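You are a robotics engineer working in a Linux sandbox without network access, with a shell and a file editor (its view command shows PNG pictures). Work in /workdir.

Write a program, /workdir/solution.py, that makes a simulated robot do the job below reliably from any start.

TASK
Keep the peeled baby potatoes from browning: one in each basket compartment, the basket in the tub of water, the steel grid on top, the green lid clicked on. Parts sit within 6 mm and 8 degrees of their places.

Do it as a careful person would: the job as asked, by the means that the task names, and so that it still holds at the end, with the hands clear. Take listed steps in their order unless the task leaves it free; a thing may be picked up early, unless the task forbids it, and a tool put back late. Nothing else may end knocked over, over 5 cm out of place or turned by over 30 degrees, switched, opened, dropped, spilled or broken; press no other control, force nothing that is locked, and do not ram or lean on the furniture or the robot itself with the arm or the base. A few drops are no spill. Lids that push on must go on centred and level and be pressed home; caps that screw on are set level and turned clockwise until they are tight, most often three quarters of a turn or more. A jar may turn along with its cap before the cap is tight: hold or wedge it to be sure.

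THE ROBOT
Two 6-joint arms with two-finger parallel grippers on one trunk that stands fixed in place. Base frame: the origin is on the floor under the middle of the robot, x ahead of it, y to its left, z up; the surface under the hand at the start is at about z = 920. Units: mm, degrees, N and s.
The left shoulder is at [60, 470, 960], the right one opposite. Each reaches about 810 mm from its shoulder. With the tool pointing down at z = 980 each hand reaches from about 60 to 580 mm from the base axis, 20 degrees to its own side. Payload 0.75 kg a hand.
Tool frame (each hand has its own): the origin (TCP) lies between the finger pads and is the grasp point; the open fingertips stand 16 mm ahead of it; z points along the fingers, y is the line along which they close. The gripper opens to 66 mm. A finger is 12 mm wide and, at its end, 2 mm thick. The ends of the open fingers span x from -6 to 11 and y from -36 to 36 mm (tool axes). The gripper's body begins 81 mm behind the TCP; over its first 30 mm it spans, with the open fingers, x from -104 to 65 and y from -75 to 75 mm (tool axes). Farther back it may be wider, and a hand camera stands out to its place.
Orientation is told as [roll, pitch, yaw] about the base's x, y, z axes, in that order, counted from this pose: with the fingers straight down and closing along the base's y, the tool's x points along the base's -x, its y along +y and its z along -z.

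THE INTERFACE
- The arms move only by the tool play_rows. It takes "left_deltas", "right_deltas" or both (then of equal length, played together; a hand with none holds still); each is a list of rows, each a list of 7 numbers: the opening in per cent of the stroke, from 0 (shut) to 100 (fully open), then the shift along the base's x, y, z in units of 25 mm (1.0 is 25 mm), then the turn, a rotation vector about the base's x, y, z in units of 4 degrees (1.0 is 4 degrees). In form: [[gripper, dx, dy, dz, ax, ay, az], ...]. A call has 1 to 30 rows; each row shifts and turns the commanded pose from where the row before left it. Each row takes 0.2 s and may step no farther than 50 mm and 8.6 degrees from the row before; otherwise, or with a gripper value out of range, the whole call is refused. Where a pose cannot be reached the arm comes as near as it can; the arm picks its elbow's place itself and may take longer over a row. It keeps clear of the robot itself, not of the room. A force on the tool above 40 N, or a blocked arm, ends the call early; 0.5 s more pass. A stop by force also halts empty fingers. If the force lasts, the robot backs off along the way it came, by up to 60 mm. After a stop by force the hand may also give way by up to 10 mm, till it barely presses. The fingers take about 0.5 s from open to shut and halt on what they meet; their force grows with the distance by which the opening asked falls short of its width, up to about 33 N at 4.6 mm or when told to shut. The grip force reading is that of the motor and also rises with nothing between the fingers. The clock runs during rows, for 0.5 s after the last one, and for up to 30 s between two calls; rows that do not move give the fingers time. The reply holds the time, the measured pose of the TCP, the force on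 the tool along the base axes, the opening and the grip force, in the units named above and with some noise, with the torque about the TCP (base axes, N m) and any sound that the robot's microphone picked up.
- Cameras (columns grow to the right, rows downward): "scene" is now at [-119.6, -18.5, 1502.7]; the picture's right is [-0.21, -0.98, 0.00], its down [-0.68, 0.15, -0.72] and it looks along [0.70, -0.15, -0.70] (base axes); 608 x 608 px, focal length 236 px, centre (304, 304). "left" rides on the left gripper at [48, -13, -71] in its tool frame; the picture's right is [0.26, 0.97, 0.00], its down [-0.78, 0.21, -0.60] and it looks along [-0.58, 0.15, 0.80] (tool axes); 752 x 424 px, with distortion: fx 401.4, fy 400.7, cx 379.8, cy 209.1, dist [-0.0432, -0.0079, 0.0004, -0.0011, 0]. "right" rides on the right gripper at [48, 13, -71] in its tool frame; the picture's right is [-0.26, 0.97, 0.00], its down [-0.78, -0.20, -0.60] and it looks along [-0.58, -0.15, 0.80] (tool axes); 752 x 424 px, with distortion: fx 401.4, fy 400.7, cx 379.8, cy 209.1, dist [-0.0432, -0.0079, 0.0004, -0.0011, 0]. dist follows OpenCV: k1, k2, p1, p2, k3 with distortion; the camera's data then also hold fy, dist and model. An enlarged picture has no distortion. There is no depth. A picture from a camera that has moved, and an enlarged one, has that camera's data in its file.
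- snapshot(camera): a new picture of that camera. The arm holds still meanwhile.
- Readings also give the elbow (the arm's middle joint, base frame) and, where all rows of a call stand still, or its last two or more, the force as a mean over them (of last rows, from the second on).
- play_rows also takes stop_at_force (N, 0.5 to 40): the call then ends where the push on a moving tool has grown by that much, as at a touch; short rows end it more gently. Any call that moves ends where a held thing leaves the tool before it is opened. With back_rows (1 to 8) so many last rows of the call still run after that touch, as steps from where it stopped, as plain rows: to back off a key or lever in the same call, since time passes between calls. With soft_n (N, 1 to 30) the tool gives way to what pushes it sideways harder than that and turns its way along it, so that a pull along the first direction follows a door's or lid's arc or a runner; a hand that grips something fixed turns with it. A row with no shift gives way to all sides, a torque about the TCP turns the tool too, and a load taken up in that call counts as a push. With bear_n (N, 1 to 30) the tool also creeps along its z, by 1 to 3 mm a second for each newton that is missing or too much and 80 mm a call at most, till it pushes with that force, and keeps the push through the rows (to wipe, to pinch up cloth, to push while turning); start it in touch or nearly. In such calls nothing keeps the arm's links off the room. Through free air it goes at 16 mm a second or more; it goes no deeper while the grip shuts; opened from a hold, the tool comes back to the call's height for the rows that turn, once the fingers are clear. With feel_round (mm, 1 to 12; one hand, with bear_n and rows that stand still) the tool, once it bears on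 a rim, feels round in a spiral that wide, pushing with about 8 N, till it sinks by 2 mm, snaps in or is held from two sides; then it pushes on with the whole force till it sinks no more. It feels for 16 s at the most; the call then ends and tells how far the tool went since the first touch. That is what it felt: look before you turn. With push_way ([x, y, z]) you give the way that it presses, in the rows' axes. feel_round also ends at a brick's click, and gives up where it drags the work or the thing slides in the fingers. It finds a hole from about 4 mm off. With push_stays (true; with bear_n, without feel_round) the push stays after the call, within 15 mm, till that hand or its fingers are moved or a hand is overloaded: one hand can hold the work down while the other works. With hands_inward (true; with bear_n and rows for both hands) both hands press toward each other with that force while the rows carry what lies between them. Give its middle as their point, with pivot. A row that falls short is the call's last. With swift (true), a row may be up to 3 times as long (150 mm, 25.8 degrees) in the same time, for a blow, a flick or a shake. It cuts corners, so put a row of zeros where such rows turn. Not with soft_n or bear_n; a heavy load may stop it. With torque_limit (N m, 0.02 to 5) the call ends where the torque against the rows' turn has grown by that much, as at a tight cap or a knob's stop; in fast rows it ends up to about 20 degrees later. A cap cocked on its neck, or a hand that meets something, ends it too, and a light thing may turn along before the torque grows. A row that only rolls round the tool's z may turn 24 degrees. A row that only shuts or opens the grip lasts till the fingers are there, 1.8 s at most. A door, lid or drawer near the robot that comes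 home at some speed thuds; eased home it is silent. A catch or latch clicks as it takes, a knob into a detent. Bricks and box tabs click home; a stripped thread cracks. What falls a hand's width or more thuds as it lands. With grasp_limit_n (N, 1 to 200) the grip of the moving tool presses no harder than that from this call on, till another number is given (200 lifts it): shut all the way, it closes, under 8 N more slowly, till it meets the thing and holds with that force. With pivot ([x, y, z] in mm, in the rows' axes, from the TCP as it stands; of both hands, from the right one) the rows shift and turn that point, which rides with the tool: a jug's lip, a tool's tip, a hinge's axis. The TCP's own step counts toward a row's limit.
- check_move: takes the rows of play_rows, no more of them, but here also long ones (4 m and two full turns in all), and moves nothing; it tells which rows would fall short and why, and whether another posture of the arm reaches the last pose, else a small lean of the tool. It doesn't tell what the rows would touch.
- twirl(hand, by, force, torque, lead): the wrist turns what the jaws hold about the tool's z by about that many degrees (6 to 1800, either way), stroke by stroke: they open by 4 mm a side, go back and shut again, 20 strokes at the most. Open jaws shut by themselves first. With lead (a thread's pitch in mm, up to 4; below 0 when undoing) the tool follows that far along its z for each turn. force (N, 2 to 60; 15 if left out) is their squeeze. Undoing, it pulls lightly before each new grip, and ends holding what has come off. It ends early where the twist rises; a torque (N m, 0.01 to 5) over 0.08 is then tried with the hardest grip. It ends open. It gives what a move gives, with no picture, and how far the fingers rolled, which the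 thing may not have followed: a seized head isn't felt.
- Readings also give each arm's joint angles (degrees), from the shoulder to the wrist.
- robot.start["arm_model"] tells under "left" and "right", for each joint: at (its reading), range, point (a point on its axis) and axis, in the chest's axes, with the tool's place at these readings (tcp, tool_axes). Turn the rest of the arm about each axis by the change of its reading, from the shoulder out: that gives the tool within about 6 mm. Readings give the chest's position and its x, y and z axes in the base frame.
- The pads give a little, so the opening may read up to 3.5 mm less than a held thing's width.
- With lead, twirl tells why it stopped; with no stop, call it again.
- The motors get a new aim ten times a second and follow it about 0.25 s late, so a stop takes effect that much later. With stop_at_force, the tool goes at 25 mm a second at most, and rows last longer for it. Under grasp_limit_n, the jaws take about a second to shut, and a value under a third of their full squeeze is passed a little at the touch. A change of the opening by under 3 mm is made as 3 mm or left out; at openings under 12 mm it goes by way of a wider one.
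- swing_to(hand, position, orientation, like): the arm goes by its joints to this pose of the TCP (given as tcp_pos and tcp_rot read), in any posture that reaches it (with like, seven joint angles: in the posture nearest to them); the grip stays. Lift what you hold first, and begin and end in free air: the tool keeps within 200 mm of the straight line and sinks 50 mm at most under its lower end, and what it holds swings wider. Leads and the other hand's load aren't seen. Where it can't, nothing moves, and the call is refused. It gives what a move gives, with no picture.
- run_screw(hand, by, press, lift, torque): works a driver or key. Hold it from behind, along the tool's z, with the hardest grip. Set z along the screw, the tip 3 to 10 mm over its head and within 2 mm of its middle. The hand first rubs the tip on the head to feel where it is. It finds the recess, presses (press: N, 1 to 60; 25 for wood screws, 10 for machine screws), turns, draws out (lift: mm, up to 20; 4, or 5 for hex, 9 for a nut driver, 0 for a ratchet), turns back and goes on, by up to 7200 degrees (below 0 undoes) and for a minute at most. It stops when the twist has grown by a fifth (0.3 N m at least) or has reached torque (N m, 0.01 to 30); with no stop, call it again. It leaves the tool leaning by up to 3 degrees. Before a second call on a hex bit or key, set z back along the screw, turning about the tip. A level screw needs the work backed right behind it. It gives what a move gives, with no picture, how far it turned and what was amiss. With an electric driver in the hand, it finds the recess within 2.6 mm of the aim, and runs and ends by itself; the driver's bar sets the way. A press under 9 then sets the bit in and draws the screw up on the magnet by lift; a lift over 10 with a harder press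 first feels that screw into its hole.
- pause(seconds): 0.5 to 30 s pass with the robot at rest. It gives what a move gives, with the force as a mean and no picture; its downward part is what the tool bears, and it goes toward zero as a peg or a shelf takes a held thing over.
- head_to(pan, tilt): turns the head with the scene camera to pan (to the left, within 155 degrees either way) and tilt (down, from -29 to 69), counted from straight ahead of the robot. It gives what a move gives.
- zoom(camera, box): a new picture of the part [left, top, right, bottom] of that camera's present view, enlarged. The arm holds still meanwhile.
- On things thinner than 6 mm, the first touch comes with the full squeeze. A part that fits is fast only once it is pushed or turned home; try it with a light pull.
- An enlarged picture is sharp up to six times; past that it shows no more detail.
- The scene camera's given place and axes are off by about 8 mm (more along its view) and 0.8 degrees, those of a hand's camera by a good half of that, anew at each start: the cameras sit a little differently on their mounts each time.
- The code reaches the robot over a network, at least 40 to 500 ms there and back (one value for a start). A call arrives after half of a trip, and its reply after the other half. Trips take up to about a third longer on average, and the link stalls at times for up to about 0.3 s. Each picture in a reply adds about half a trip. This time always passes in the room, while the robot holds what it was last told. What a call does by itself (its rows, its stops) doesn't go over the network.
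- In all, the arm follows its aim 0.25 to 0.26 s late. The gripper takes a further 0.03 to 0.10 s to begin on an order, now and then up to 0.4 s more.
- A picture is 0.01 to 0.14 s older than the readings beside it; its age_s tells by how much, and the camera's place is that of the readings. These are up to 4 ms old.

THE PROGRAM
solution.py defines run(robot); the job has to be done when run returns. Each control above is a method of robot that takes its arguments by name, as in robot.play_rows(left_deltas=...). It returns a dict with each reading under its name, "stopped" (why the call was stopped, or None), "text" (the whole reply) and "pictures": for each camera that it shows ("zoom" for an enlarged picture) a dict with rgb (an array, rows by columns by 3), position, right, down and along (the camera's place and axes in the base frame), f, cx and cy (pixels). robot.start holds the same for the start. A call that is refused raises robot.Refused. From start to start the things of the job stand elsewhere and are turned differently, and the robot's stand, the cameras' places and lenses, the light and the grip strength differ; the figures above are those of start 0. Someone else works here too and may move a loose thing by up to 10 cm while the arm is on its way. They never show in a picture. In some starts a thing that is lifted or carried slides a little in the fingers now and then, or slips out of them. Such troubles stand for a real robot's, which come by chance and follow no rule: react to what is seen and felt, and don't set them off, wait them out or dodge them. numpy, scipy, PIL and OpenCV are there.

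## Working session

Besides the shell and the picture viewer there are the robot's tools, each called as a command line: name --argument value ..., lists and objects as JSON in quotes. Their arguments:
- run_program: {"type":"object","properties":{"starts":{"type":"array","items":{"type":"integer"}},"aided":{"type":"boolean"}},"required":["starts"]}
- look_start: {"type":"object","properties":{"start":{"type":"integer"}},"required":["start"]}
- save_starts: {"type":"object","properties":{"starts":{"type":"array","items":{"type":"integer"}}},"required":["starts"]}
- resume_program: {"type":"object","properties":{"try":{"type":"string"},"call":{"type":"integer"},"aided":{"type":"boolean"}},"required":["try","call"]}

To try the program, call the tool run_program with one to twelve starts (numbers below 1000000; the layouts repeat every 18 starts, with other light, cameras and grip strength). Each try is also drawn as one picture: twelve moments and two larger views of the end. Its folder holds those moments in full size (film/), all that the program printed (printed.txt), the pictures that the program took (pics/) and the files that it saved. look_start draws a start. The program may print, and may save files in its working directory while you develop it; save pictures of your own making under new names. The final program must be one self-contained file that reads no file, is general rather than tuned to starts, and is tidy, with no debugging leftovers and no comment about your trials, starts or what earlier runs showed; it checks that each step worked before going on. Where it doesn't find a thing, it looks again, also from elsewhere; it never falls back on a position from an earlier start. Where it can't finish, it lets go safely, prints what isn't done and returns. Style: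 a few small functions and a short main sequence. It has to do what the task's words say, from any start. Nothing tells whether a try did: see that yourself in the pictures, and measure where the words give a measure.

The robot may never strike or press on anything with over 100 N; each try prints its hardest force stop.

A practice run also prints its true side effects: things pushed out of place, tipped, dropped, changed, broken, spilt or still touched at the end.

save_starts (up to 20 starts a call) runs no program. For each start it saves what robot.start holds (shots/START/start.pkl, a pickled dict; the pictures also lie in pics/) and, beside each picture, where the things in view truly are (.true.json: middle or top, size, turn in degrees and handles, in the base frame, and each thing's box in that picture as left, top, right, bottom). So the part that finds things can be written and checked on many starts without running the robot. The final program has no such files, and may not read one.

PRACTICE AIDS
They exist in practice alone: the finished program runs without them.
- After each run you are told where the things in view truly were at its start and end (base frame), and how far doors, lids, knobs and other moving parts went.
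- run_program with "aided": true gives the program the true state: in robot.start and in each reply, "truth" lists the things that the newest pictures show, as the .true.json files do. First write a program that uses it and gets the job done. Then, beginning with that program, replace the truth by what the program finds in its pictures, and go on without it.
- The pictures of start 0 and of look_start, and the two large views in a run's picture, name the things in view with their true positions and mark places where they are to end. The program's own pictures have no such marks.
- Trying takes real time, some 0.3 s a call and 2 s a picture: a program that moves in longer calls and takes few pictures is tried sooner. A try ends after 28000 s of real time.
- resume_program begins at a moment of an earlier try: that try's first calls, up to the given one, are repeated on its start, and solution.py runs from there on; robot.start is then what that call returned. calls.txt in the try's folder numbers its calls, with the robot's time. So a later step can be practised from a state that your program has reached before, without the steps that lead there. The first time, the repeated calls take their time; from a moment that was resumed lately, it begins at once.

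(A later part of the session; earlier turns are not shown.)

```bash
cd /workdir; cat src/a_geom.py src/b_vision.py
```

```text
from collections import namedtuple
from contextlib import suppress
from itertools import chain

import cv2
import numpy as np
from scipy.ndimage import binary_fill_holes
from scipy.optimize import least_squares
from scipy.spatial.transform import Rotation

UP = np.array([0.0, 0.0, 1.0])
TABLE = 920.0


class Trouble(Exception):
    """A step did not work; the caller looks again and retries."""


# ---------------------------------------------------------------- poses

def frame(place=(0, 0, 0), axes=np.eye(3)):
    place, axes = np.asarray(place, float), np.asarray(axes, float)
    pose = np.zeros(np.broadcast_shapes(place.shape[:-1], axes.shape[:-2]) + (4, 4))
    pose[..., :3, :3], pose[..., :3, 3], pose[..., 3, 3] = axes, place, 1
    return pose


def spin(vector):
    return Rotation.from_rotvec(vector, degrees=True).as_matrix()


def about(axis, angle):
    """Rotation matrices about the base axis number 0, 1 or 2."""
    c, s = np.cos(np.radians(angle)), np.sin(np.radians(angle))
    axes = np.zeros(np.shape(angle) + (3, 3))
    i, j = (axis + 1) % 3, (axis + 2) % 3
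    axes[..., axis, axis] = 1
    axes[..., i, i], axes[..., i, j], axes[..., j, i], axes[..., j, j] = c, -s, s, c
    return axes


def apply(pose, points):
    """Points (n, 3) carried by one pose or by a stack of poses."""
    return points @ pose[..., :3, :3].swapaxes(-1, -2) + (pose[..., None, :3, 3] if pose.ndim > 2 else pose[:3, 3])


def nudge(pose, step):
    """The pose shifted by step[:3] and turned about its own origin by step[3:]."""
    return frame(pose[:3, 3] + step[:3], spin(step[3:]) @ pose[:3, :3])


def shifted(pose, shift):
    return frame(pose[..., :3, 3] + shift, pose[..., :3, :3])


def gap(a, b):
    """The step that takes pose b to pose a."""
    turn = Rotation.from_matrix(a[..., :3, :3] @ b[..., :3, :3].swapaxes(-1, -2))
    return np.concatenate([a[..., :3, 3] - b[..., :3, 3], turn.as_rotvec(degrees=True)], -1)


def norm(vector):
    return np.linalg.norm(vector, axis=-1)


def heading(vector):
    return np.degrees(np.arctan2(vector[..., 1], vector[..., 0]))


def tilt(pose):
    return np.degrees(np.arccos(np.clip(pose[2, 2], -1, 1)))


def combinations(*ranges):
    return np.stack(np.meshgrid(*ranges, indexing="ij"), -1).reshape(-1, len(ranges)).astype(float)


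inverse = np.linalg.inv


# ---------------------------------------------------------------- arm geometry

SHOULDER = {"left": np.array([60.0, 470.0, 960.0]), "right": np.array([60.0, -470.0, 960.0])}
UPPER_ARM, FOREARM, HAND, ELBOW_CRANK = 305.9, 300.0, 200.0, 11.25
JOINT_LOW = np.array([-100, -60, 28, -120, 15, -170.0])
JOINT_HIGH = np.array([100, 65, 150, 120, 120, 170.0])
DOWN = np.diag([-1.0, 1.0, -1.0])


def tool_axes(bearing, lean, roll=0.0, sideways=0.0):
    """Fingers leaning from straight down toward a bearing; roll 180 puts the camera on top."""
    return about(2, bearing) @ about(1, -np.asarray(lean)) @ about(0, sideways) @ about(2, roll) @ DOWN


def links(side, q):
    """Elbow, wrist, forearm axes and tool pose at joint angles q."""
    base = about(2, q[..., 0])
    elbow = SHOULDER[side] + UPPER_ARM * (base @ about(1, q[..., 1] + ELBOW_CRANK))[..., 2]
    forearm = base @ about(1, q[..., 1] + q[..., 2]) @ about(2, q[..., 3])
    wrist = elbow + FOREARM * forearm[..., 2]
    axes = forearm @ about(1, q[..., 4]) @ about(2, q[..., 5])
    return elbow, wrist, forearm, frame(wrist + HAND * axes[..., 2], axes)


def forward(side, q):
    return links(side, q)[3]


def joints(side, pose):
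    """Joint angles for tool poses; out of reach, the elbow comes out straight."""
    wrist = pose[..., :3, 3] - HAND * pose[..., :3, 2] - SHOULDER[side]
    reach = norm(wrist)
    bend = np.arccos(np.clip((reach ** 2 - UPPER_ARM ** 2 - FOREARM ** 2) / (2 * UPPER_ARM * FOREARM), -1, 1))
    pitch = np.arccos(wrist[..., 2] / reach) - np.arctan2(FOREARM * np.sin(bend), UPPER_ARM + FOREARM * np.cos(bend))
    m = (about(2, heading(wrist)) @ about(1, np.degrees(pitch + bend))).swapaxes(-1, -2) @ pose[..., :3, :3]
    q = np.degrees(np.stack([np.arctan2(wrist[..., 1], wrist[..., 0]), pitch, bend,
                             np.arctan2(m[..., 1, 2], m[..., 0, 2]), np.arccos(np.clip(m[..., 2, 2], -1, 1)),
                             np.arctan2(m[..., 2, 1], -m[..., 2, 0])], -1))
    return q + [0, -ELBOW_CRANK, ELBOW_CRANK, 0, 0, 0]


def joint_margin(q):
    return np.minimum(q - JOINT_LOW, JOINT_HIGH - q).min(-1)


def gravity_load(side, q):
    """Rough torque of the arm's own weight on each joint (N m)."""
    elbow, wrist, forearm, tool = links(side, q)
    shoulder, pitch_axis = SHOULDER[side], about(2, q[..., 0])[..., 1]
    hand = wrist + 85 * tool[..., :3, 2] - 17 * tool[..., :3, 0]

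    def torque(pivot, axis, masses):
        return sum((np.cross(place - pivot, -9.81e-3 * mass * UP) * axis).sum(-1) for mass, place in masses)

    masses = [(0.8, 0.3 * shoulder + 0.7 * elbow), (0.75, 0.45 * elbow + 0.55 * wrist), (0.8, hand)]
    return np.stack([0 * q[..., 0], torque(shoulder, pitch_axis, masses), torque(elbow, pitch_axis, masses[1:]),
                     torque(wrist, forearm[..., 2], masses[2:]), torque(wrist, forearm[..., 1], masses[2:]),
                     torque(wrist, tool[..., :3, 2], masses[2:])], -1)


def hand_pieces(opening):
    """Convex pieces of the hand as points in the tool frame: fingers, rail, camera, bracket, housing, wrist."""
    def box(xs, ys, zs):
        return combinations(*(np.linspace(a, b, 2 + int((b - a) / 40)) for a, b in (xs, ys, zs)))

    finger = np.array([[x, opening / 2 + y, 16 - back] for back in (0, 6, 12, 18, 24, 31, 39, 48, 58, 70, 83)
                       for x in (-5.5 - 0.13 * back, 5.5 + 0.22 * back) for y in (0.1 * back, 2 + 0.44 * min(back, 55))])
    return [finger, finger * [1, -1, 1], box((-36, 36), (-75, 75), (-111, -81)), box((40, 65), (-26, 26), (-104, -76)),
            box((-80, -36), (-24, 24), (-160, -118)), box((-114, -72), (-24, 24), (-135, -93)),
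            box((-36, 36), (-42, 42), (-230, -111))]


# ---------------------------------------------------------------- pictures

def picture_pose(picture):
    axes = np.column_stack([picture[name] for name in ("right", "down", "along")])
    return frame(picture["position"], Rotation.from_matrix(axes).as_matrix())


class View:
    """A picture, with the best known pose of the camera that took it."""

    def __init__(self, picture, pose):
        self.pose, self.told = pose, picture_pose(picture)
        self.focal = np.array([picture["f"], picture.get("fy", picture["f"])])
        self.centre = np.array([picture["cx"], picture["cy"]]) - 0.5
        self.dist = np.array(picture.get("dist", np.zeros(5)), float)
        self.clear = np.pad(np.ones(np.subtract(picture["rgb"].shape[:2], 8), np.uint8), 4)
        red, green, blue = np.moveaxis(picture["rgb"].astype(np.float32), 2, 0)
        self.channels = {"green": np.maximum(green - red, -10), "steel": blue / 2, "dark": -red - green, "lit": green / 2,
                         "yellow": green - blue - 1.5 * abs(red - green), "glare": np.minimum(red, green)}

    def project(self, points):
        local = (points - self.pose[:3, 3]) @ self.pose[:3, :3]
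        x, y = np.moveaxis(local[..., :2] / np.maximum(local[..., 2:], 1), -1, 0)
        k1, k2, p1, p2, k3 = self.dist
        r = np.minimum(x * x + y * y, 2)
        return np.stack([x * k + 2 * p1 * x * y + p2 * (r + 2 * x * x),
                         y * k + p1 * (r + 2 * y * y) + 2 * p2 * x * y], -1) * self.focal + self.centre

    def rays(self, pixels):
        flat = cv2.undistortPoints(((pixels - self.centre) / self.focal).reshape(-1, 1, 2), np.eye(3), self.dist)
        rays = np.c_[flat[:, 0], np.ones(len(flat))] @ self.pose[:3, :3].T
        return rays / norm(rays)[:, None]

    def on_level(self, pixels, height):
        rays = self.rays(pixels)
        return self.pose[:3, 3] + rays * (height - self.pose[2, 3]) / np.minimum(rays[:, 2:], -1e-3)

    def scale(self, points):
        """Pixels to the millimetre at these points."""
        return self.focal[0] / np.maximum((points - self.pose[:3, 3]) @ self.pose[:3, 2], 1)

    def hide(self, corners):
        """Marks the part of the picture that a convex body covers."""
        corners = corners[(corners - self.pose[:3, 3]) @ self.pose[:3, 2] > 12]
        if len(corners) > 2:
            cv2.fillConvexPoly(self.clear, cv2.convexHull(self.project(corners).clip(-4e3, 4e3).astype(np.int32)), 0)

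    def shows(self, pixels):
        x, y = np.moveaxis(np.clip(pixels, 0, np.subtract(self.clear.shape[::-1], 1)).astype(int), -1, 0)
        return self.clear[y, x] > 0

    def blurred(self, channel, blur):
        key = channel, round(max(blur, 0.7), 1)
        if key not in self.channels:
            self.channels[key] = cv2.GaussianBlur(self.channels[channel], (0, 0), key[1])
        return self.channels[key]


def sample(image, pixels):
    return cv2.remap(image, pixels.astype(np.float32), None, cv2.INTER_CUBIC, borderMode=cv2.BORDER_REPLICATE)


# ---------------------------------------------------------------- shapes of the parts (origin: middle of the underside)

def circle(radius, height, count):
    return about(2, np.linspace(0, 360, count, endpoint=False))[..., 0] * radius + height * UP


def ring(radii, heights, channel, count=120, solid=False):
    """A ring that stands out in a channel; of a solid disc only the outer edge does."""
    corners = np.stack([circle(r, z, count) for r in radii for z in heights], 1)
    return Band(corners, np.cross(UP, circle(1, 0, count)), channel, solid)


def dividers():
    along = np.repeat(circle(1, 0, 4), 16, 0)
    middle = along * np.tile(np.linspace(12, 66, 16), 4)[:, None] + BASKET_RIM * UP
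    return Band(np.stack([middle + np.cross(along, UP) * half for half in (-1.5, 1.5)], 1), along, "lit", False)


def post_outline():
    """The tip of the basket's post, which stands clear of water and grid, as seen from the side of its negative x."""
    ends, sides = circle(7, 0, 30), combinations((0,), (-7, 7), range(78, 84))
    ends[:, 2] = np.where(ends[:, 0] > 0, 84, 77)
    return Band(np.r_[ends, sides][:, None], np.r_[np.cross(UP, ends), -sides[:, 1:2] * UP] / 7, "green", True)


Band = namedtuple("Band", "corners tangents channel solid")
Shape = namedtuple("Shape", "bands least_match height tubes grip_height grip_width", defaults=[None] * 4)
BASKET_RIM, BASKET_FLOOR, BOARD = 49.6, 4.0, 8.0
SEATS = {"basket": 6.0, "grid": 6.0 + BASKET_RIM, "lid": 93.0}
SHAPES = {
    "basket": Shape([ring((69, 73), (44.6, BASKET_RIM), "green"), ring((68.8, 72.8), (0.5, 5.6), "green"), dividers(),
                     *[ring((r - 2, r + 2), (0.5, BASKET_FLOOR), "green", 60) for r in (24, 40, 56)],
                     ring((5.2,), (86,), "lit", 20, True)], 0.17, 86, [(-99, 73, 50), (-99, 7, 86)], 74, 14),
    "grid": Shape([ring((66.1, 68.7), (2.3, 3), "steel"), ring((38.1, 40.7), (2.3, 3), "steel", 60),
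                   ring((9.1, 12.7), (28,), "steel", 30)], 0.3, 28, [(-99, 69, 3), (-99, 13, 28)], 19, 26),
    "tub": Shape([ring((78.3, 81.2), (100,), "dark"), ring((78.4,), (59.8,), "steel", 120, True),
                  ring((78.4,), (4,), "steel", 120, True)], 0.2, 100, [(78, 82, 100)]),
    "rim": Shape([ring((78.3, 81.2), (100,), "dark")], 0.25),
    "post": Shape([post_outline()], 0.25),
    "lid": Shape([ring((85,), (8, 10), "green", 120, True), ring((14,), (36,), "lit", 30, True)], 0.4, 36, [(-99, 85, 11), (-99, 16, 36)], 25, 32),
}
POTATO = np.array([25.0, 19.0, 17.0])


# ---------------------------------------------------------------- finding round parts

def likely_places(view, bands, places, count):
    """The few of these places at which a level part best explains the picture."""
    score = np.zeros(len(places))
    blur = 1.5 * view.scale(places.mean(0))
    for band in bands[:2]:
        middle = band.corners.mean(1)[::len(band.corners) // 30]
        outward = middle * [1, 1, 0] / norm(middle[:, :2])[:, None]
        for part in np.array_split(np.arange(len(places)), len(places) // 10000 + 1):
            pixels = [view.project(places[part, None] + middle + outward * step) for step in (-6, 0, 6)]
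            inner, on, outer = (sample(view.blurred(band.channel, blur), p) for p in pixels)
            contrast = inner - outer if band.solid else on - np.maximum(inner, outer)
            score[part] += (np.clip(contrast, -2, 8) * view.shows(pixels[1])).mean(1)
    found = []
    for _ in range(count):
        found.append((score.max(), places[score.argmax()]))
        score[norm((places - found[-1][1])[:, :2]) < 25] = -np.inf
    return found


def places_round(centre, reach, lifts=(0,)):
    across = [np.arange(-r, r + 1, 3.0) for r in np.broadcast_to(reach, 2)]
    return centre + np.stack(np.meshgrid(*across, lifts), -1).reshape(-1, 3)


def band_offsets(view, band, pose, reach):
    """How far each piece of a band lies from where the pose puts it: points, normals, pixels, weights."""
    corners = apply(pose, band.corners)
    points, pixels = corners.mean(1), view.project(corners)
    middle = pixels.mean(1)
    way = view.project(points + band.tangents @ pose[:3, :3].T) - view.project(points)
    normal = way[:, ::-1] * [1, -1] / (norm(way)[:, None] + 1e-9)
    sides = np.einsum("nkj,nj->nk", pixels - middle[:, None], normal)
    step = max(0.5, reach / 16)
    shifts, half = np.arange(-reach, reach + step / 2, step), max(1, step)

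    def level(offset):
        return sample(view.blurred(band.channel, step), middle[:, None] + normal[:, None] * (offset[:, None] + shifts)[..., None])

    rise = level(sides.min(1) + half) - level(sides.min(1) - half)
    fall = level(sides.max(1) - half) - level(sides.max(1) + half)
    score = rise if band.solid else 0.6 * np.minimum(rise, fall) + 0.2 * (rise + fall)
    peaks = (score[:, 1:-1] >= score[:, :-2]) & (score[:, 1:-1] >= score[:, 2:])
    strength = score[:, 1:-1] * peaks
    best = (strength * (1 - 0.4 * (shifts[1:-1] / reach) ** 2)).argmax(1)
    before, at, after = (score[np.arange(len(best)), best + k] for k in range(3))
    offset = shifts[best + 1] + step * np.clip((before - after) / np.minimum(before - 2 * at + after, -1e-6) / 2, -1, 1)
    weight = np.clip((strength[np.arange(len(best)), best] - 4) / 8, 0, 1)
    return points, normal, offset, weight * view.shows(middle), view.shows(middle)


def refine(view, name, guess, spread, reach=6.0):
    """Fits a part's pose to its edges. Spread is the guess's uncertainty, reach the search width in mm."""
    pose, bands = guess, SHAPES[name].bands
    prior = np.diag(np.array([*spread[:5], spread[5] if name == "basket" else 1e-3], float) ** -2)
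    for width in np.geomspace(max(reach * view.scale(guess[:3, 3]), 4), 3, 6):
        points, normal, offset, weight, seen = map(np.concatenate, zip(*[band_offsets(view, b, pose, width) for b in bands]))
        local, pixels = apply(inverse(pose), points), view.project(points)
        slope = np.stack([((view.project(apply(nudge(pose, e / 100), local)) - pixels) * normal).sum(1) * 100 for e in np.eye(6)], 1)
        step = np.zeros(6)
        for tolerance in np.geomspace(width, max(0.5, width / 6), 8):
            trust = weight / (1 + ((offset - slope @ step) / tolerance) ** 2) ** 2 / max(tolerance, 1) ** 2
            information = slope.T @ (trust[:, None] * slope)
            step = np.linalg.solve(information + prior, slope.T @ (trust * offset) - prior @ gap(pose, guess))
        pose = nudge(pose, step)
    bell = np.exp(-(offset - slope @ step) ** 2 / 6.5)
    agreement = np.minimum(2 * weight, 1) * (2 * bell ** 4 - bell)
    return Sighting(view, pose, information, agreement.sum() / max(seen.sum(), 0.35 * len(seen)))


Sighting = namedtuple("Sighting", "view pose information match")
ON_TABLE, ANYHOW = [20, 20, 0.5, 0.2, 0.2, 5], [20, 20, 20, 6, 6, 5]


def sight(view, name, guess, spread, reach=0, lifts=(0,)):
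    """Fits a part at a guess and within reach of it; None if the picture does not bear it out."""
    shape = SHAPES[name]
    starts = [guess[:3, 3]]
    if reach:
        starts.append(likely_places(view, shape.bands, places_round(guess[:3, 3], reach, lifts), 1)[0][1])
    best = max((refine(view, name, frame(place, guess[:3, :3]), spread) for place in starts), key=lambda s: s.match)
    return best if best.match > shape.least_match else None


def any_turn(sighting):
    """The basket's sighting, with the turn of its dividers found afresh."""
    turned = (nudge(sighting.pose, [0, 0, 0, 0, 0, turn]) for turn in range(-40, 50, 10))
    return max((refine(sighting.view, "basket", pose, ANYHOW, 3) for pose in turned), key=lambda s: s.match)


def scatter(name, sighting):
    """Covariance of a sighted pose."""
    floor = np.array([0.4, 0.4, 0.4, 0.15, 0.15, 0.4 if name == "basket" else 1e3])
    information = sighting.information if name == "basket" else np.pad(sighting.information[:5, :5], (0, 1))
    return 4 * inverse(information + 1e-5 * np.eye(6)) + np.diag(floor ** 2)


def whitener(covariance):
    return np.linalg.cholesky(inverse(covariance)).T


# ---------------------------------------------------------------- finding potatoes

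Potato = namedtuple("Potato", "pose outlines match")


def potato_masks(view):
    """Pale yellow areas, with and without the white glare that adjoins them."""
    yellow = ((view.blurred("yellow", 1) > 14) & (view.blurred("lit", 1) > 45)).astype(np.uint8)
    yellow = cv2.morphologyEx(yellow, cv2.MORPH_OPEN, np.ones((3, 3)))
    masks = yellow | (view.blurred("glare", 1) > 232), cv2.morphologyEx(yellow, cv2.MORPH_CLOSE, np.ones((9, 9)))
    return [binary_fill_holes(mask).astype(np.uint8) for mask in masks], yellow


def outline_misfit(x, outline):
    axes = about(2, x[3]) / (POTATO * x[4])
    eye, rays = (outline[0] - x[:3]) @ axes, outline[1] @ axes
    return (norm(np.cross(eye, rays)) / norm(rays) - 1) * POTATO[1]


def fit_potato(place, outlines, height_spread=4.0):
    """The lying potato whose outline fits the rays seen from one or more places."""
    def misfit(x):
        return np.concatenate([np.arctan(outline_misfit(x, outline) / 2) for outline in outlines]
                              + [[(x[2] - place[2]) / height_spread, (x[4] - 1) / 0.08]])

    x = min((least_squares(misfit, [*place, turn, 1], x_scale=[1, 1, 1, 10, 0.05], max_nfev=25) for turn in (0, 60, 120)),
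            key=lambda result: result.cost).x
    match = min(np.mean(abs(outline_misfit(x, outline)) < 2.5) for outline in outlines) * (0.82 < x[4] < 1.25)
    return Potato(frame(x[:3], about(2, x[3])), outlines, match)


def find_potatoes(view, wanted, height=TABLE + 21):
    """Potato-sized, potato-shaped blobs at places for which wanted(place) holds."""
    found = []
    masks, yellow = potato_masks(view)
    for mask in masks:
        depth = cv2.distanceTransform(mask, cv2.DIST_L2, 5)
        border = np.argwhere((depth > 0) & (depth < 1.2))[:, ::-1]
        border = border[view.shows(border)]
        while depth.max() > 4:
            radius, pixel = float(depth.max()), np.array(np.unravel_index(depth.argmax(), depth.shape)[::-1])
            cv2.circle(depth, tuple(map(int, pixel)), int(1.6 * radius), 0, -1)
            place, near = view.on_level(pixel, height)[0], border[norm(border - pixel) < 1.9 * radius]
            coloured = sample(yellow, (pixel + circle(0.8 * radius, 0, 24)[:, :2])[None]).mean() > 0.2
            if (coloured and 14 < radius / view.scale(place) < 26 and len(near) > 3 * radius and wanted(place)
                    and all(norm(place - other.pose[:3, 3]) > 28 for other in found)):
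                near = near[np.argsort(heading(near - pixel))][np.linspace(0, len(near) - 1, 48).astype(int)]
                found += [p for p in [fit_potato(place, [(view.pose[:3, 3], view.rays(near))])] if p.match > 0.6]
    return found
```

```bash
cd /workdir; cat src/c_arm.py src/d_cell.py
```

```text
# ---------------------------------------------------------------- one arm

ROW_UNITS = np.array([25, 25, 25, 4, 4, 4])
FULL_OPENING = 66.0
JOINT_STIFFNESS = np.array([240, 240, 240, 60, 60, 60.0])  # N m a radian
# Joint offsets, joint give under load, camera mount, shift of the shoulder.
ERROR_SPREAD = np.r_[[2.5] * 6, 1e-3, 0.15, 0.3, 1, 1, 1, [5] * 3, [0.5] * 3, 12, 12]


def size(miss):
    """How much a step matters: most of all its sideways shift and its tilt."""
    return max(norm(miss[:3] * [1, 1, 0.5]), norm(miss[3:] * [1.2, 1.2, 0.5]))


class Arm:
    """An arm, with a model of how its true pose differs from its readings."""

    def __init__(self, robot, side):
        self.robot, self.side = robot, side
        self.errors, self.opening, self.heard = np.zeros(len(ERROR_SPREAD)), FULL_OPENING, ""
        self.load, self.held, self.taken_from = None, None, None
        self.mount = inverse(self.note(robot.start)) @ picture_pose(robot.start["pictures"][side])
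        self.aim = self.q

    def note(self, reply):
        turn = Rotation.from_euler("xyz", reply[self.side + "_tcp_rot"], degrees=True).as_matrix()
        told = frame(reply[self.side + "_tcp_pos"], turn @ DOWN)
        self.q, self.width = joints(self.side, told), reply[self.side + "_width"]
        return told

    def joint_errors(self, q, errors):
        return errors[:6] + errors[6:12] * gravity_load(self.side, q)

    def pose_at(self, q, errors=None):
        errors = self.errors if errors is None else errors
        return shifted(forward(self.side, q + self.joint_errors(q, errors)), [*errors[18:], 0])

    def joints_for(self, pose):
        q = joints(self.side, shifted(pose, [*-self.errors[18:], 0]))
        return q - self.joint_errors(q - self.joint_errors(q, self.errors), self.errors)

    def camera_pose(self, told, errors=None):
        errors = self.errors if errors is None else errors
        return self.pose_at(joints(self.side, told @ inverse(self.mount)), errors) @ nudge(self.mount, errors[12:18])

    @property
    def pose(self):
        return self.pose_at(self.q)

    def play(self, aims, rest=0, **options):
        """Moves the aim through these joint angles, a row or more for each."""
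        poses = forward(self.side, np.array([self.aim, *aims]))
        steps = []
        for step in gap(poses[1:], poses[:-1]):
            count = 1 + int(max(norm(step[:3]) / 40, norm(step[3:]) / 8))
            steps += [step / count] * count
        rows = [[100 * self.opening / FULL_OPENING, *map(float, step / ROW_UNITS)] for step in steps + [np.zeros(6)] * rest]
        for first in range(0, len(rows), 30):
            reply = self.robot.play_rows(**{self.side + "_deltas": rows[first:first + 30]}, **options)
            self.note(reply)
            self.heard += reply["text"]
            if reply["stopped"]:
                self.aim = self.q
                raise Trouble(f"the {self.side} arm stopped: {reply['stopped']}")
        self.aim = aims[-1]

    def grip(self, opening, **options):
        self.opening = float(np.clip(opening, 0, FULL_OPENING))
        self.play([self.aim], 2, **options)

    def follow(self, path):
        """Runs through joint angles in one go, keeping the lead that the aim has over the arm."""
        self.play(list(path + np.clip(self.aim - self.q, -3, 3)), 2)

    def steer(self, goal, last_goal=None, rows=1):
        """One step toward a goal that also makes up for most of the present miss."""
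        q = self.joints_for(goal)
        last = q if last_goal is None else self.joints_for(last_goal)
        aim = q + np.clip(self.aim - last + 0.7 * (last - self.q), -7, 7)
        self.play(list(np.linspace(self.aim, aim, rows + 1)[1:]), 1)

    def settle(self, goal, tolerance=1.0):
        for _ in range(8):
            if size(gap(goal, self.pose)) < tolerance:
                break
            self.steer(goal)

    def glide(self, goal, stride=12.0):
        """A straight line in short corrected steps."""
        start = last = self.pose
        way = gap(goal, start)
        count = 1 + int(max(norm(way[:3]), 2.5 * norm(way[3:])) / stride)
        for k in range(1, count + 1):
            point = nudge(start, way * k / count)
            self.steer(point, last, 1 + int(stride / 15))
            last = point
            if norm(gap(point, self.pose)[:3]) > 12 + stride / 2:
                raise Trouble(f"the {self.side} hand met something")

    def press(self, force):
        """Leads each joint by just what makes the tool push straight down with this force."""
        slope = (self.pose_at(self.q + np.eye(6) / 100)[:, 2, 3] - self.pose[2, 3]) * 100
        lead = -force * np.degrees(slope) / 1000 / JOINT_STIFFNESS
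        self.play(list(np.linspace(self.aim, self.q + np.degrees(lead), 4)[1:]), 2)


# ---------------------------------------------------------------- the workplace as seen

TILES = [(np.array([440.0, y, TABLE]), 330) for y in (200, -300)]
PARKED = {side: frame([300, 1.1 * SHOULDER[side][1], TABLE + 240], DOWN) for side in SHOULDER}


class Cell:
    """The robot's arms and cameras, and where the parts were last seen."""

    def __init__(self, robot):
        self.robot = robot
        self.arms = {side: Arm(robot, side) for side in SHOULDER}
        self.scene_picture, self.scene_error = robot.start["pictures"]["scene"], np.eye(4)
        self.parts, self.potatoes, self.missed = {}, [], []

    def view(self, picture, pose):
        view = View(picture, pose)
        for arm in self.arms.values():
            for piece in hand_pieces(arm.width):
                view.hide(apply(arm.pose, piece))
        return view

    def zoom(self, point, reach):
        """The scene camera's enlarged picture of the place round a point."""
        pose = self.scene_error @ picture_pose(self.scene_picture)
        scene = View(self.scene_picture, pose)
        size, half = np.array(scene.clear.shape[::-1]), min(reach * scene.scale(point), 200)
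        middle = np.clip(scene.project(point), half + 1, size - half - 1)
        picture = self.robot.zoom(camera="scene", box=np.r_[middle - half, middle + half].tolist())["pictures"]["zoom"]
        return self.view(picture, self.scene_error @ picture_pose(picture))

    def snapshot(self, arm):
        picture = self.robot.snapshot(camera=arm.side)["pictures"][arm.side]
        return self.view(picture, arm.camera_pose(picture_pose(picture)))

    def place_of(self, name):
        return self.parts[name][:3, 3]


def upright(pose, height):
    return frame([*pose[:2, 3], height], about(2, heading(pose[:, 0])))


def scene_tiles(cell):
    return [cell.zoom(*tile) for tile in TILES]


def hand_views(cell):
    """Pictures of the table from above, beginning with the places that the scene camera sees worst."""
    middle = cell.parts.get("tub", frame([440, -80, TABLE]))[:3, 3]
    for x, y in combinations((120, -70), (0, 190, -190, 380, -380)):
        point = middle + [x, y, 0]
        arm = min(cell.arms.values(), key=lambda arm: norm(point - SHOULDER[arm.side]))
        pose = viewpoint(arm, point, 320, 0, 25, 180, 165)
        if pose is not None:
            park(cell, but=arm)
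            swing(cell, arm, pose)
            yield cell.snapshot(arm)


def search_table(cell, name, tiles, taken=()):
    """Looks over the whole table for a part, then closely at the likeliest places, then with the hands' cameras."""
    places = places_round(np.array([450, -80, TABLE]), (260, 620))
    for other in taken:
        places = places[norm((places - cell.place_of(other))[:, :2]) > 110]

    def likely(view, count):
        shown = places[view.shows(view.project(places))]
        return likely_places(view, SHAPES[name].bands, shown, count) if len(shown) else []

    ranked = sorted((found for view in tiles for found in likely(view, 3)), key=lambda found: -found[0])
    for view, place in chain(((cell.zoom(place + 40 * UP, 125), place) for _, place in ranked[:4]),
                             ((view, place) for view in hand_views(cell) for _, place in likely(view, 2))):
        sighting = sight(view, name, frame(place), ANYHOW, 24, (-15, 0, 15))
        if sighting:
            return any_turn(sighting) if name == "basket" else sighting
    raise Trouble(f"the {name} is not to be seen")


def level_scene_camera(cell, sightings):
    """Corrects the scene camera's height and tilt so that the parts stand level on the table."""
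    eye = frame(cell.scene_picture["position"])

    def correction(x):
        return nudge(eye, np.r_[0, 0, x, 0]) @ inverse(eye)

    def misfit(x):
        poses = {name: correction(x) @ sighting.pose for name, sighting in sightings.items()}
        return np.concatenate([whitener(scatter(name, sightings[name])[2:5, 2:5])
                               @ [pose[2, 3] - TABLE, *np.degrees([-pose[1, 2], pose[0, 2]])]
                               for name, pose in poses.items()] + [x / [10, 1, 1]])

    change = correction(least_squares(misfit, np.zeros(3), loss="soft_l1").x)
    cell.scene_error = change @ cell.scene_error
    for name, sighting in sightings.items():
        sighting.view.pose = change @ sighting.view.pose
        cell.parts[name] = refine(sighting.view, name, upright(change @ sighting.pose, TABLE), ON_TABLE).pose


def survey(cell):
    tiles, sightings = scene_tiles(cell), {}
    for name in ("grid", "basket", "lid", "tub"):
        sightings[name] = search_table(cell, name, tiles, list(sightings))
        cell.parts[name] = sightings[name].pose
    level_scene_camera(cell, sightings)


def look_again(cell, name):
    """Brings a part's pose up to date with the scene camera; tells how far it has moved."""
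    guess, model = cell.parts[name], "rim" if name == "tub" else name
    view = cell.zoom(guess[:3, 3] + 40 * UP, 125)
    for arm in cell.arms.values():
        view.hide(apply(arm.pose, load_points(arm)))
    sighting = sight(view, model, guess, ON_TABLE if name == "tub" else ANYHOW, 30)
    if not sighting:
        if any(arm.load is not None for arm in cell.arms.values()):
            raise Trouble(f"the {name} is not where it was")
        park(cell)
        sighting = search_table(cell, model, scene_tiles(cell))
    pose = any_turn(sighting).pose if name == "basket" else sighting.pose
    if name == "tub" or tilt(pose) < 1 and abs(pose[2, 3] - TABLE) < 4:
        pose = refine(sighting.view, model, upright(pose, TABLE), ON_TABLE).pose
    cell.parts[name] = pose
    return norm(pose[:3, 3] - guess[:3, 3])


# ---------------------------------------------------------------- keeping clear

def obstacles(cell, but=None):
    """Upright tubes (x, y, inner radius, outer radius, top) round everything that is known."""
    tubes = []
    for name, pose in cell.parts.items():
        if name != but:
            tubes += [(*pose[:2, 3], inner, outer, pose[2, 3] + top) for inner, outer, top in SHAPES[name].tubes]
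    return tubes + [(*(potato.pose[:2, 3] + end * potato.pose[:2, 0]), -99, 18, potato.pose[2, 3] + 18)
                    for potato in cell.potatoes for end in (-7, 7) if potato is not but]


def clearance(points, tubes, far_side, floor=TABLE + 5):
    """Least distance of points (..., n, 3) from the tubes, the table and whatever stands beyond far_side."""
    x, y, z = np.moveaxis(points, -1, 0)
    least = np.minimum(z - floor, np.maximum(np.asarray(far_side)[..., None] - x, z - TABLE - 160))
    for cx, cy, inner, outer, top in tubes:
        r = np.hypot(x - cx, y - cy)
        least = np.minimum(least, np.maximum(np.maximum(r - outer, inner - r), z - top))
    return least.min(-1)


def hand_points(opening):
    return np.concatenate(hand_pieces(opening))


def load_points(arm):
    """Points round what the hand holds, in the tool frame."""
    if arm.load is None:
        return np.zeros((0, 3))
    if isinstance(arm.load, Potato):
        return apply(arm.held, np.r_[circle(1, 0, 12), [UP, -UP]] * POTATO)
    _, radius, top = SHAPES[arm.load].tubes[0]
    return apply(arm.held, np.r_[circle(radius, 0, 24), circle(radius, top, 24)])


def swing(cell, arm, goal):
    """By the joints to a pose in free air, rising on the way as far as the things below require."""
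    start, end = arm.q, arm.joints_for(goal)
    count = 3 + int(max(abs((end - start) / [4, 3, 4, 7, 6, 7]).max(), norm(goal[:3, 3] - arm.pose[:3, 3]) / 20))
    share = (1 - np.cos(np.linspace(0, np.pi, count + 1)))[:, None] / 4 + np.linspace(0, 0.5, count + 1)[:, None]
    arch = np.sqrt(np.sin(np.pi * share).clip(0)) * [0, -1, 0, 0, 0, 0]
    paths = start + (end - start) * share + np.arange(0, 26, 2)[:, None, None] * arch
    points = apply(arm.pose_at(paths), np.r_[hand_points(arm.opening), load_points(arm)])
    tubes = [(x, y, -99, outer, top) for x, y, _, outer, top in obstacles(cell)]
    room = clearance(points, tubes, max(cell.parts.get("tub", frame())[0, 3], min(goal[0, 3], arm.pose[0, 3]) - 80) + 170)
    wanted = np.minimum(30, np.minimum(room[0, 0] + 150 * share[:, 0], room[0, -1] + 150 * (1 - share[:, 0])) - 1)
    arm.follow(paths[np.minimum(room - wanted, 0).min(1).argmax(), 1:])


def park(cell, but=None):
    for arm in cell.arms.values():
        if arm is not but and norm(gap(PARKED[arm.side], arm.pose)[:3]) > 50:
            swing(cell, arm, PARKED[arm.side])


# ---------------------------------------------------------------- calibrating the arms

def viewpoint(arm, point, distance, turn, lean, roll, height=135):
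    """A reachable pose, high above the table, from which the hand's camera looks at a point."""
    bearing = heading(point - SHOULDER[arm.side]) + turn
    for more_lean, farther in combinations(range(0, 50, 5), (0, 40)):
        axes = tool_axes(bearing, lean + more_lean, roll)
        camera = frame(axes=axes) @ arm.mount
        pose = frame(point - (distance + farther) * camera[:3, 2] - camera[:3, 3], axes)
        if joint_margin(arm.joints_for(pose)) > 2 and apply(pose, hand_points(FULL_OPENING))[:, 2].min() > TABLE + height:
            return pose
    return None


TOURS = {"left": [("basket", 280, 0, 5, -90), ("basket", 280, 0, 0, 0), ("basket", 280, 0, 10, 90),
                  ("basket", 280, -20, 25, 180), ("grid", 280, -20, 45, 180), ("grid", 300, 0, 20, 110)],
         "right": [("lid", 300, 0, 5, -90), ("lid", 280, 0, 0, 0), ("lid", 300, 0, 10, 90),
                   ("lid", 280, 20, 25, 180), ("tub", 300, 20, 45, 180), ("grid", 320, -20, 55, 180)]}


def fit_errors(cell, arm, sightings):
    weighted = [(cell.parts[name], sighting, whitener(scatter(name, sighting))) for name, sighting in sightings]

    def misfit(errors):
        return np.concatenate([weight @ gap(seen.view.pose @ inverse(arm.camera_pose(seen.view.told, errors)) @ pose, seen.pose)
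                               for pose, seen, weight in weighted] + [errors / ERROR_SPREAD])

    result = least_squares(misfit, arm.errors, loss="cauchy", f_scale=3, x_scale=ERROR_SPREAD)
    arm.errors = result.x
    return int(np.sum(norm(result.fun[:-len(ERROR_SPREAD)].reshape(-1, 6)) < 4))


def calibrate(cell, arm):
    """Looks at the parts from several sides to learn where the hand and its camera truly are."""
    for _ in range(3):
        sightings, agreeing, arm.errors = [], 0, 0 * arm.errors
        for target, *angles in TOURS[arm.side]:
            pose = viewpoint(arm, cell.place_of(target) + SHAPES[target].height / 2 * UP, *angles)
            if pose is None:
                continue
            swing(cell, arm, pose)
            view = cell.snapshot(arm)
            for name, guess in cell.parts.items():
                rim = apply(guess, SHAPES[name].bands[0].corners.mean(1))
                if view.shows(view.project(rim)).mean() > 0.55 and norm(guess[:3, 3] - view.pose[:3, 3]) < 450:
                    sightings += [(name, seen) for seen in [sight(view, name, guess, ANYHOW, 60, (-20, 0, 20))] if seen]
            agreeing = fit_errors(cell, arm, sightings)
        park(cell)
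        moves = [look_again(cell, name) for name in sorted({name for name, _ in sightings})]
        if agreeing >= 5 and max(moves) < 2:
            return
    raise Trouble(f"the {arm.side} arm could not be calibrated")
```

```bash
cd /workdir; cat src/e_plan.py; cat src/g_main.py src/z_debug.py
```

```text
# ---------------------------------------------------------------- choosing grips and ways

HOVER, TIP_GRIP = 65.0, 8.0
Plan = namedtuple("Plan", "cost arm grip opening end")
NO_PLAN = Plan(np.inf, None, None, None, None)


def backed(pose, distance):
    return shifted(pose, -distance * pose[..., :3, 2])


def pose_costs(arm, poses, opening, tubes, floor=TABLE + 5):
    """The cost of each run of poses (run, step, 4, 4): infinite out of reach or in collision, high near either."""
    q = arm.joints_for(poses)
    margin = joint_margin(q).min(1)
    good = (margin > 0) & (abs(np.diff(q, axis=1)).max((1, 2), initial=0) < 60)
    room = clearance(apply(poses[good], hand_points(opening)), tubes, poses[good][..., 0, 3] + 85, floor).min(1)
    costs = np.full(len(poses), np.inf)
    costs[good] = np.where(room > 0, np.maximum(7 - room, 0) ** 2 / 10, np.inf)
    return costs + np.maximum(12 - margin, 0) ** 2 / 40 + np.maximum(50 - q[..., 2].min(1), 0) ** 2 / 200


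def approach(poses):
    return np.stack([backed(poses, distance) for distance in (HOVER, 35, 15, 0)], 1)


def carry_way(cell, thing, start, end):
    """Poses that take a thing from start to end, level and just high enough to pass what lies between."""
    radius, below = (SHAPES[thing].tubes[0][1], 0) if isinstance(thing, str) else (26, 18)
    way = gap(end, frame(start[:3, 3], about(2, heading(start[:, 0]))))
    share = np.linspace(0, 1, 2 + int(norm(way[:2]) / 25))
    places = start[:3, 3] + share[:, None] * way[:3]
    needed = np.full(len(share), min(start[2, 3], end[2, 3]) + 25)
    needed[[0, -1]] = start[2, 3] + 25, end[2, 3] + 25
    for x, y, _, outer, top in obstacles(cell, thing):
        needed = np.maximum(needed, (top + below + 14) * (norm(places[:, :2] - [x, y]) < outer + radius + 20))
    places[:, 2] = (needed - 2 * abs(share - share[:, None]) * norm(way[:2])).max(1)
    return frame(places, about(2, heading(start[:, 0]) + share * way[5]))


def part_grips(name):
    """Tool poses, in the part's frame, that take it by its post, hub or knob, with their costs."""
    bearing, lean = combinations(range(0, 360, 10), range(-55, 56, 5)).T
    axes = tool_axes(bearing, lean)
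    return [(backed(frame(SHAPES[name].grip_height * UP, axes), TIP_GRIP - 2), SHAPES[name].grip_width + 30, (lean / 30) ** 2)]


def potato_grips():
    """Tool poses, in the potato's frame, that take it across its waist, with their costs."""
    askew, flip, lean, sideways = combinations(range(-30, 31, 10), (0, 180), range(-45, 46, 5), range(-12, 13, 6)).T
    grips = backed(frame(axes=tool_axes(askew + flip, lean, 0, sideways)), TIP_GRIP)
    costs = (askew / 18) ** 2 + (lean / 30) ** 2 + (sideways / 9) ** 2
    return [(grips, 62, costs), (grips, 52, costs + 1)]


def plan_move(cell, arm, thing, start, place=None, turns=range(-60, 61, 15)):
    """The best grip on a thing at start and, given a place to put it down, the best turn on the way there."""
    best, tubes, is_part = NO_PLAN, obstacles(cell, thing), isinstance(thing, str)
    for grips, opening, costs in part_grips(thing) if is_part else potato_grips():
        costs = costs + pose_costs(arm, approach(start @ grips), opening, tubes)
        if place is None:
            best = min(best, Plan(costs.min(), arm, grips[costs.argmin()], opening, None), key=lambda plan: plan.cost)
            continue
        kept = np.argsort(costs)[:min(np.isfinite(costs).sum(), 200)]
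        for turn in turns if len(kept) else ():
            end = frame(place, about(2, heading(start[:, 0]) + turn))
            way = np.concatenate([[start], carry_way(cell, thing, start, end), [shifted(end, 5 * UP)]])
            total = costs[kept] + pose_costs(arm, way @ grips[kept, None], opening - 16, tubes) + (turn / 50) ** 2
            best = min(best, Plan(total.min(), arm, grips[kept[total.argmin()]], opening, end), key=lambda plan: plan.cost)
    return best


def plan_drop(cell, arm, held, free):
    """The tool pose, in the basket's frame, that brings a held potato lowest into a free compartment."""
    basket = cell.parts["basket"]
    k, radius, bearing, lean, sideways = combinations(free, (38, 41, 44), range(0, 360, 15), range(-40, 41, 8), (-10, 0, 10)).T
    axes = tool_axes(bearing, lean, 0, sideways)
    grips = frame(about(2, 45 + 90 * k)[..., 0] * radius[:, None] - axes @ held[:3, 3], axes)
    slope = np.degrees(np.arccos((axes @ held[:3, 2])[:, 2]))
    kept = (joint_margin(arm.joints_for(basket @ shifted(grips, 90 * UP))) > 0) & (slope < 40)
    grips, quarter, costs = grips[kept], about(2, 90 * k[kept]), ((slope / 25) ** 2 + (sideways / 20) ** 2)[kept]
    fingers = np.concatenate(hand_pieces(2 * POTATO[1] + 7)[:2])
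    points = apply(grips, np.r_[fingers, apply(held, circle(1, 0, 12) * POTATO)]) @ quarter
    x, y, z = np.moveaxis(points, -1, 0)

    def lowest(margin):
        r = np.hypot(x, y)
        wall = (r < 73 + margin) & ((np.minimum(x, y) < 1.5 + margin) | (r > 69 - margin))
        return (np.where(r < 7 + margin, 86, np.where(wall, BASKET_RIM, BASKET_FLOOR)) + 2 - z).max(-1, initial=25)

    height = lowest(2)
    grips = shifted(grips, height[:, None] * UP)
    way = basket @ np.stack([shifted(grips, (90 - height[:, None]) * UP), grips], 1)
    costs = costs + height / 5 + lowest(4) / 15 + np.where(height > 48, np.inf, 0)
    kept = np.argsort(costs)[:600]
    costs = costs[kept] + pose_costs(arm, way[kept], 45, obstacles(cell, "basket"))
    return Plan(costs.min(), arm, grips[kept[costs.argmin()]], None, None) if len(costs) else NO_PLAN


def resting_places(cell, thing):
    """Free, even places on the table or the board, the best for both arms first."""
    radius = SHAPES[thing].tubes[0][1] if isinstance(thing, str) else 40
    tub = cell.place_of("tub")
    places = tub + combinations(range(-85, 70, 5), range(60, 300, 10), (0,))
    view = cell.zoom(places.mean(0), 230)

    def pale(radii, height):
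        points = places[:, None] + np.concatenate([circle(r, height, 24) for r in radii])
        return sample(view.blurred("steel", 2), view.project(points)) > 42

    on_board, on_table = pale((10, 23), BOARD).all(1), ~pale((0, radius / 2, radius + 5), 0).any(1)
    places = (places + BOARD * on_board[:, None] * UP)[on_table | on_board & isinstance(thing, str)]
    for x, y, _, outer, top in obstacles(cell, thing):
        places = places[(norm(places[:, :2] - [x, y]) > outer + radius + 10) | (places[:, 2] > top + 2)]
    stretch = np.maximum(*(norm(places - shoulder) for shoulder in SHOULDER.values()))
    chosen = []
    for place in places[np.argsort(stretch)]:
        if len(chosen) < 3 and all(norm(place - other) > 25 for other in chosen):
            chosen.append(place)
    return [place + (0 if isinstance(thing, str) else POTATO[1]) * UP for place in chosen]


def cheapest(plans):
    return min(plans, key=lambda plan: plan.cost, default=NO_PLAN)


def plan_step(cell, thing, start, finish):
    """The plan finish(arm, start) of either arm if it is good, else a move to where the other arm can take over."""
    arms = cell.arms.values()
    options = [cheapest(finish(arm, start) for arm in arms)]
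    for rest in resting_places(cell, thing) if options[0].cost > 9 else ():
        first = cheapest(plan_move(cell, arm, thing, start, rest) for arm in arms)
        if first.cost < np.inf:
            second = cheapest(finish(arm, first.end) for arm in arms)
            options.append(first._replace(cost=max(first.cost, second.cost) + 4))
    return cheapest(options)


def plan_fetch(cell, potato, free):
    def finish(arm, start):
        plan = plan_move(cell, arm, potato, start)
        return plan._replace(cost=plan.cost + plan_drop(cell, arm, inverse(plan.grip), free).cost - 12) if plan.cost < np.inf else plan

    return plan_step(cell, potato, potato.pose, finish)


def plan_press(cell, arm):
    """The tool pose, in the lid's frame, that sets the shut fingertips on its knob."""
    bearing, lean = combinations(range(0, 360, 10), range(-55, 56, 5)).T
    grips = backed(frame(SHAPES["lid"].height * UP, tool_axes(bearing, lean)), 16)
    costs = (lean / 15) ** 2 + pose_costs(arm, approach(cell.parts["lid"] @ grips), 0, obstacles(cell, "lid"))
    return Plan(costs.min(), arm, grips[costs.argmin()], 0, None)


# ---------------------------------------------------------------- the job

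def get_ready(cell):
    survey(cell)
    for arm in cell.arms.values():
        calibrate(cell, arm)
    return True


def persist(cell, step, rounds):
    """Repeats a step, each time from a fresh look with the hands clear, until it sees its work done."""
    for _ in range(rounds):
        try:
            park(cell)
            if step(cell):
                return True
        except (Trouble, cell.robot.Refused) as trouble:
            print(f"Starting the step anew: {trouble}.")
            for arm in cell.arms.values():
                let_go(cell, arm)
    return False


STEPS = [("finding the parts", get_ready, 3), ("a potato in each compartment", fill_basket, 18),
         ("the basket in the tub", sink_basket, 10), ("the grid on top", lay_grid, 9), ("the lid clicked on", close_lid, 10)]


def run(robot):
    cell = Cell(robot)
    for done, (_, step, rounds) in enumerate(STEPS):
        if not persist(cell, step, rounds):
            print("Not done:", "; ".join(name for name, _, _ in STEPS[done:]))
            with suppress(Trouble):
                park(cell)
            return
    print("Done: the potatoes are under water, under the grid and the lid.")


import pickle, time as _time, traceback
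np.set_printoptions(precision=1, suppress=True, linewidth=200)
LOG = open("log.txt", "w")
STATE = dict(call=0, truth={}, clock=0)
def log(*a):
    print(f"[{STATE['call']} {STATE['clock']:.0f}s]", *a, file=LOG, flush=True)
class Spy:
    def __init__(s, r): s.r = r; s.start = r.start; s.Refused = r.Refused
    def __getattr__(s, n):
        def f(**k):
            rep = getattr(s.r, n)(**k); STATE['call'] += 1; STATE['clock'] = rep.get('clock', STATE['clock'])
            if rep.get('truth'): STATE['truth'] = rep['truth']
            if 'left_wrist_force' in rep:
                STATE['force'] = {s: np.array(rep[s + '_wrist_force']) for s in SHOULDER}; STATE['torque'] = {s: np.array(rep[s + '_ft_torque']) for s in SHOULDER}
            if rep.get('stopped'): log('STOPPED', rep['stopped'])
            for line in rep['text'].splitlines():
                if any(w in line.lower() for w in ('sound', 'click', 'thud', 'heard')): log('TEXT', line)
            return rep
        return f
def pp(T):
    return f"{T[:3,3]} tilt {tilt(T):.1f} yaw {heading(T[:,0]):.0f}"
def tp(T):
    z = T[:3, 2]; return f"{T[:3,3]} lean {np.degrees(np.arccos(-z[2])):.0f} to {heading(z):.0f} x {heading(T[:,0]):.0f}"
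def wrap(name, after, owner=None):
    f = getattr(owner, name) if owner else globals()[name]
    def g(*a, **k):
        t0 = _time.time(); c0 = STATE['call']
        try: r = f(*a, **k)
        except Trouble as e: log(name, 'TROUBLE', e); raise
        s = after(r, *a, **k)
        if s is not None: log(name, s, f"({STATE['call']-c0} calls {_time.time()-t0:.1f}s)")
        return r
    if owner: setattr(owner, name, g)
    else: globals()[name] = g
def truth(word):
    return [(*map(int, t['centre']), t.get('tilt')) for t in STATE['truth'] if word in t['name'].split()[-1] and 'centre' in t]
def pl(p): return f"cost {p.cost:.1f} {p.arm.side} {tp(p.grip)} open {p.opening} end {None if p.end is None else pp(p.end)}" if p.arm else 'none'
wrap('sight', lambda r, v, n, g, *a: f"{n} " + (f"match {r.match:.2f} {pp(r.pose)} off {gap(r.pose,g)} sd {np.sqrt(np.diag(scatter(n,r)))[:5]} truth {truth(n)}" if r else 'none'))
wrap('survey', lambda r, c: str({n: pp(p) for n, p in c.parts.items()}) + ' SCENE ' + str(c.scene_error.round(6).tolist()))
wrap('fit_errors', lambda r, c, arm, s: f"{r}/{len(s)}")
wrap('calibrate', lambda r, c, arm: arm.errors)
wrap('settle', lambda r, arm, goal, *a: f"{arm.side} miss {gap(goal,arm.pose)} lead {arm.aim-arm.q}", Arm)
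wrap('glide', lambda r, arm, goal, *a: f"{arm.side} {tp(goal)} miss {gap(goal,arm.pose)} w {arm.width}", Arm)
wrap('grip', lambda r, arm, *a, **k: f"{arm.side} width {arm.width}", Arm)
wrap('swing', lambda r, c, arm, goal, *a: f"{arm.side} {tp(goal)} q {arm.q.round()} miss {gap(goal,arm.pose)}")
wrap('loose_potatoes', lambda r, *a: [f"{p.pose[:3,3]} {heading(p.pose[:,0]):.0f} {p.match:.2f}" for p in r])
wrap('free_compartments', lambda r, *a: r)
wrap('fit_potato', lambda r, p, o, *a: f"{pp(r.pose)} {r.match:.2f} truth {truth('potato')}" if len(o) > 1 else None)
wrap('grasp', lambda r, plan, *a: f"{pl(plan)} held {plan.arm.held[:3,3]}")
wrap('plan_drop', lambda r, *a: pl(r))
wrap('plan_step', lambda r, *a: pl(r))
wrap('plan_press', lambda r, *a: pl(r))
wrap('resting_places', lambda r, *a: r)
wrap('line_up', lambda r, c, arm, g: f"miss {gap(g, arm.pose @ arm.held)}")
wrap('hub_is_on', lambda r, *a: r)
wrap('find_post', lambda r, c: f"{r and r.match} {pp(c.parts['basket'])} tub {c.place_of('tub')} truth {truth('basket')} {truth('tub')}")
wrap('look_again', lambda r, c, n: f"{n} moved {r:.1f} {pp(c.parts[n])}")
wrap('let_go', lambda r, c, arm: arm.side)
wrap('press', lambda r, arm, f: f"{f} N {tp(arm.pose)} lead {arm.aim-arm.q} force {STATE['force'][arm.side]}", Arm)
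SERVO = []
_play = Arm.play
def play(self, *a, **k):
    _play(self, *a, **k)
    SERVO.append((self.side, self.aim, self.q, STATE['force'][self.side], STATE['torque'][self.side]))
Arm.play = play
_run = run
_print = print
def print(*a, **k):
    _print(*a, **k)
    if 'file' not in k: log('PRINT', *a)
def run(robot):
    try: _run(Spy(robot))
    except Exception:
        log(traceback.format_exc()); print(traceback.format_exc()[-600:])
    import resource; log('RSS MB', resource.getrusage(resource.RUSAGE_SELF).ru_maxrss // 1000, 'cpu', _time.process_time())
    pickle.dump(SERVO, open('servo.pkl', 'wb'))
```

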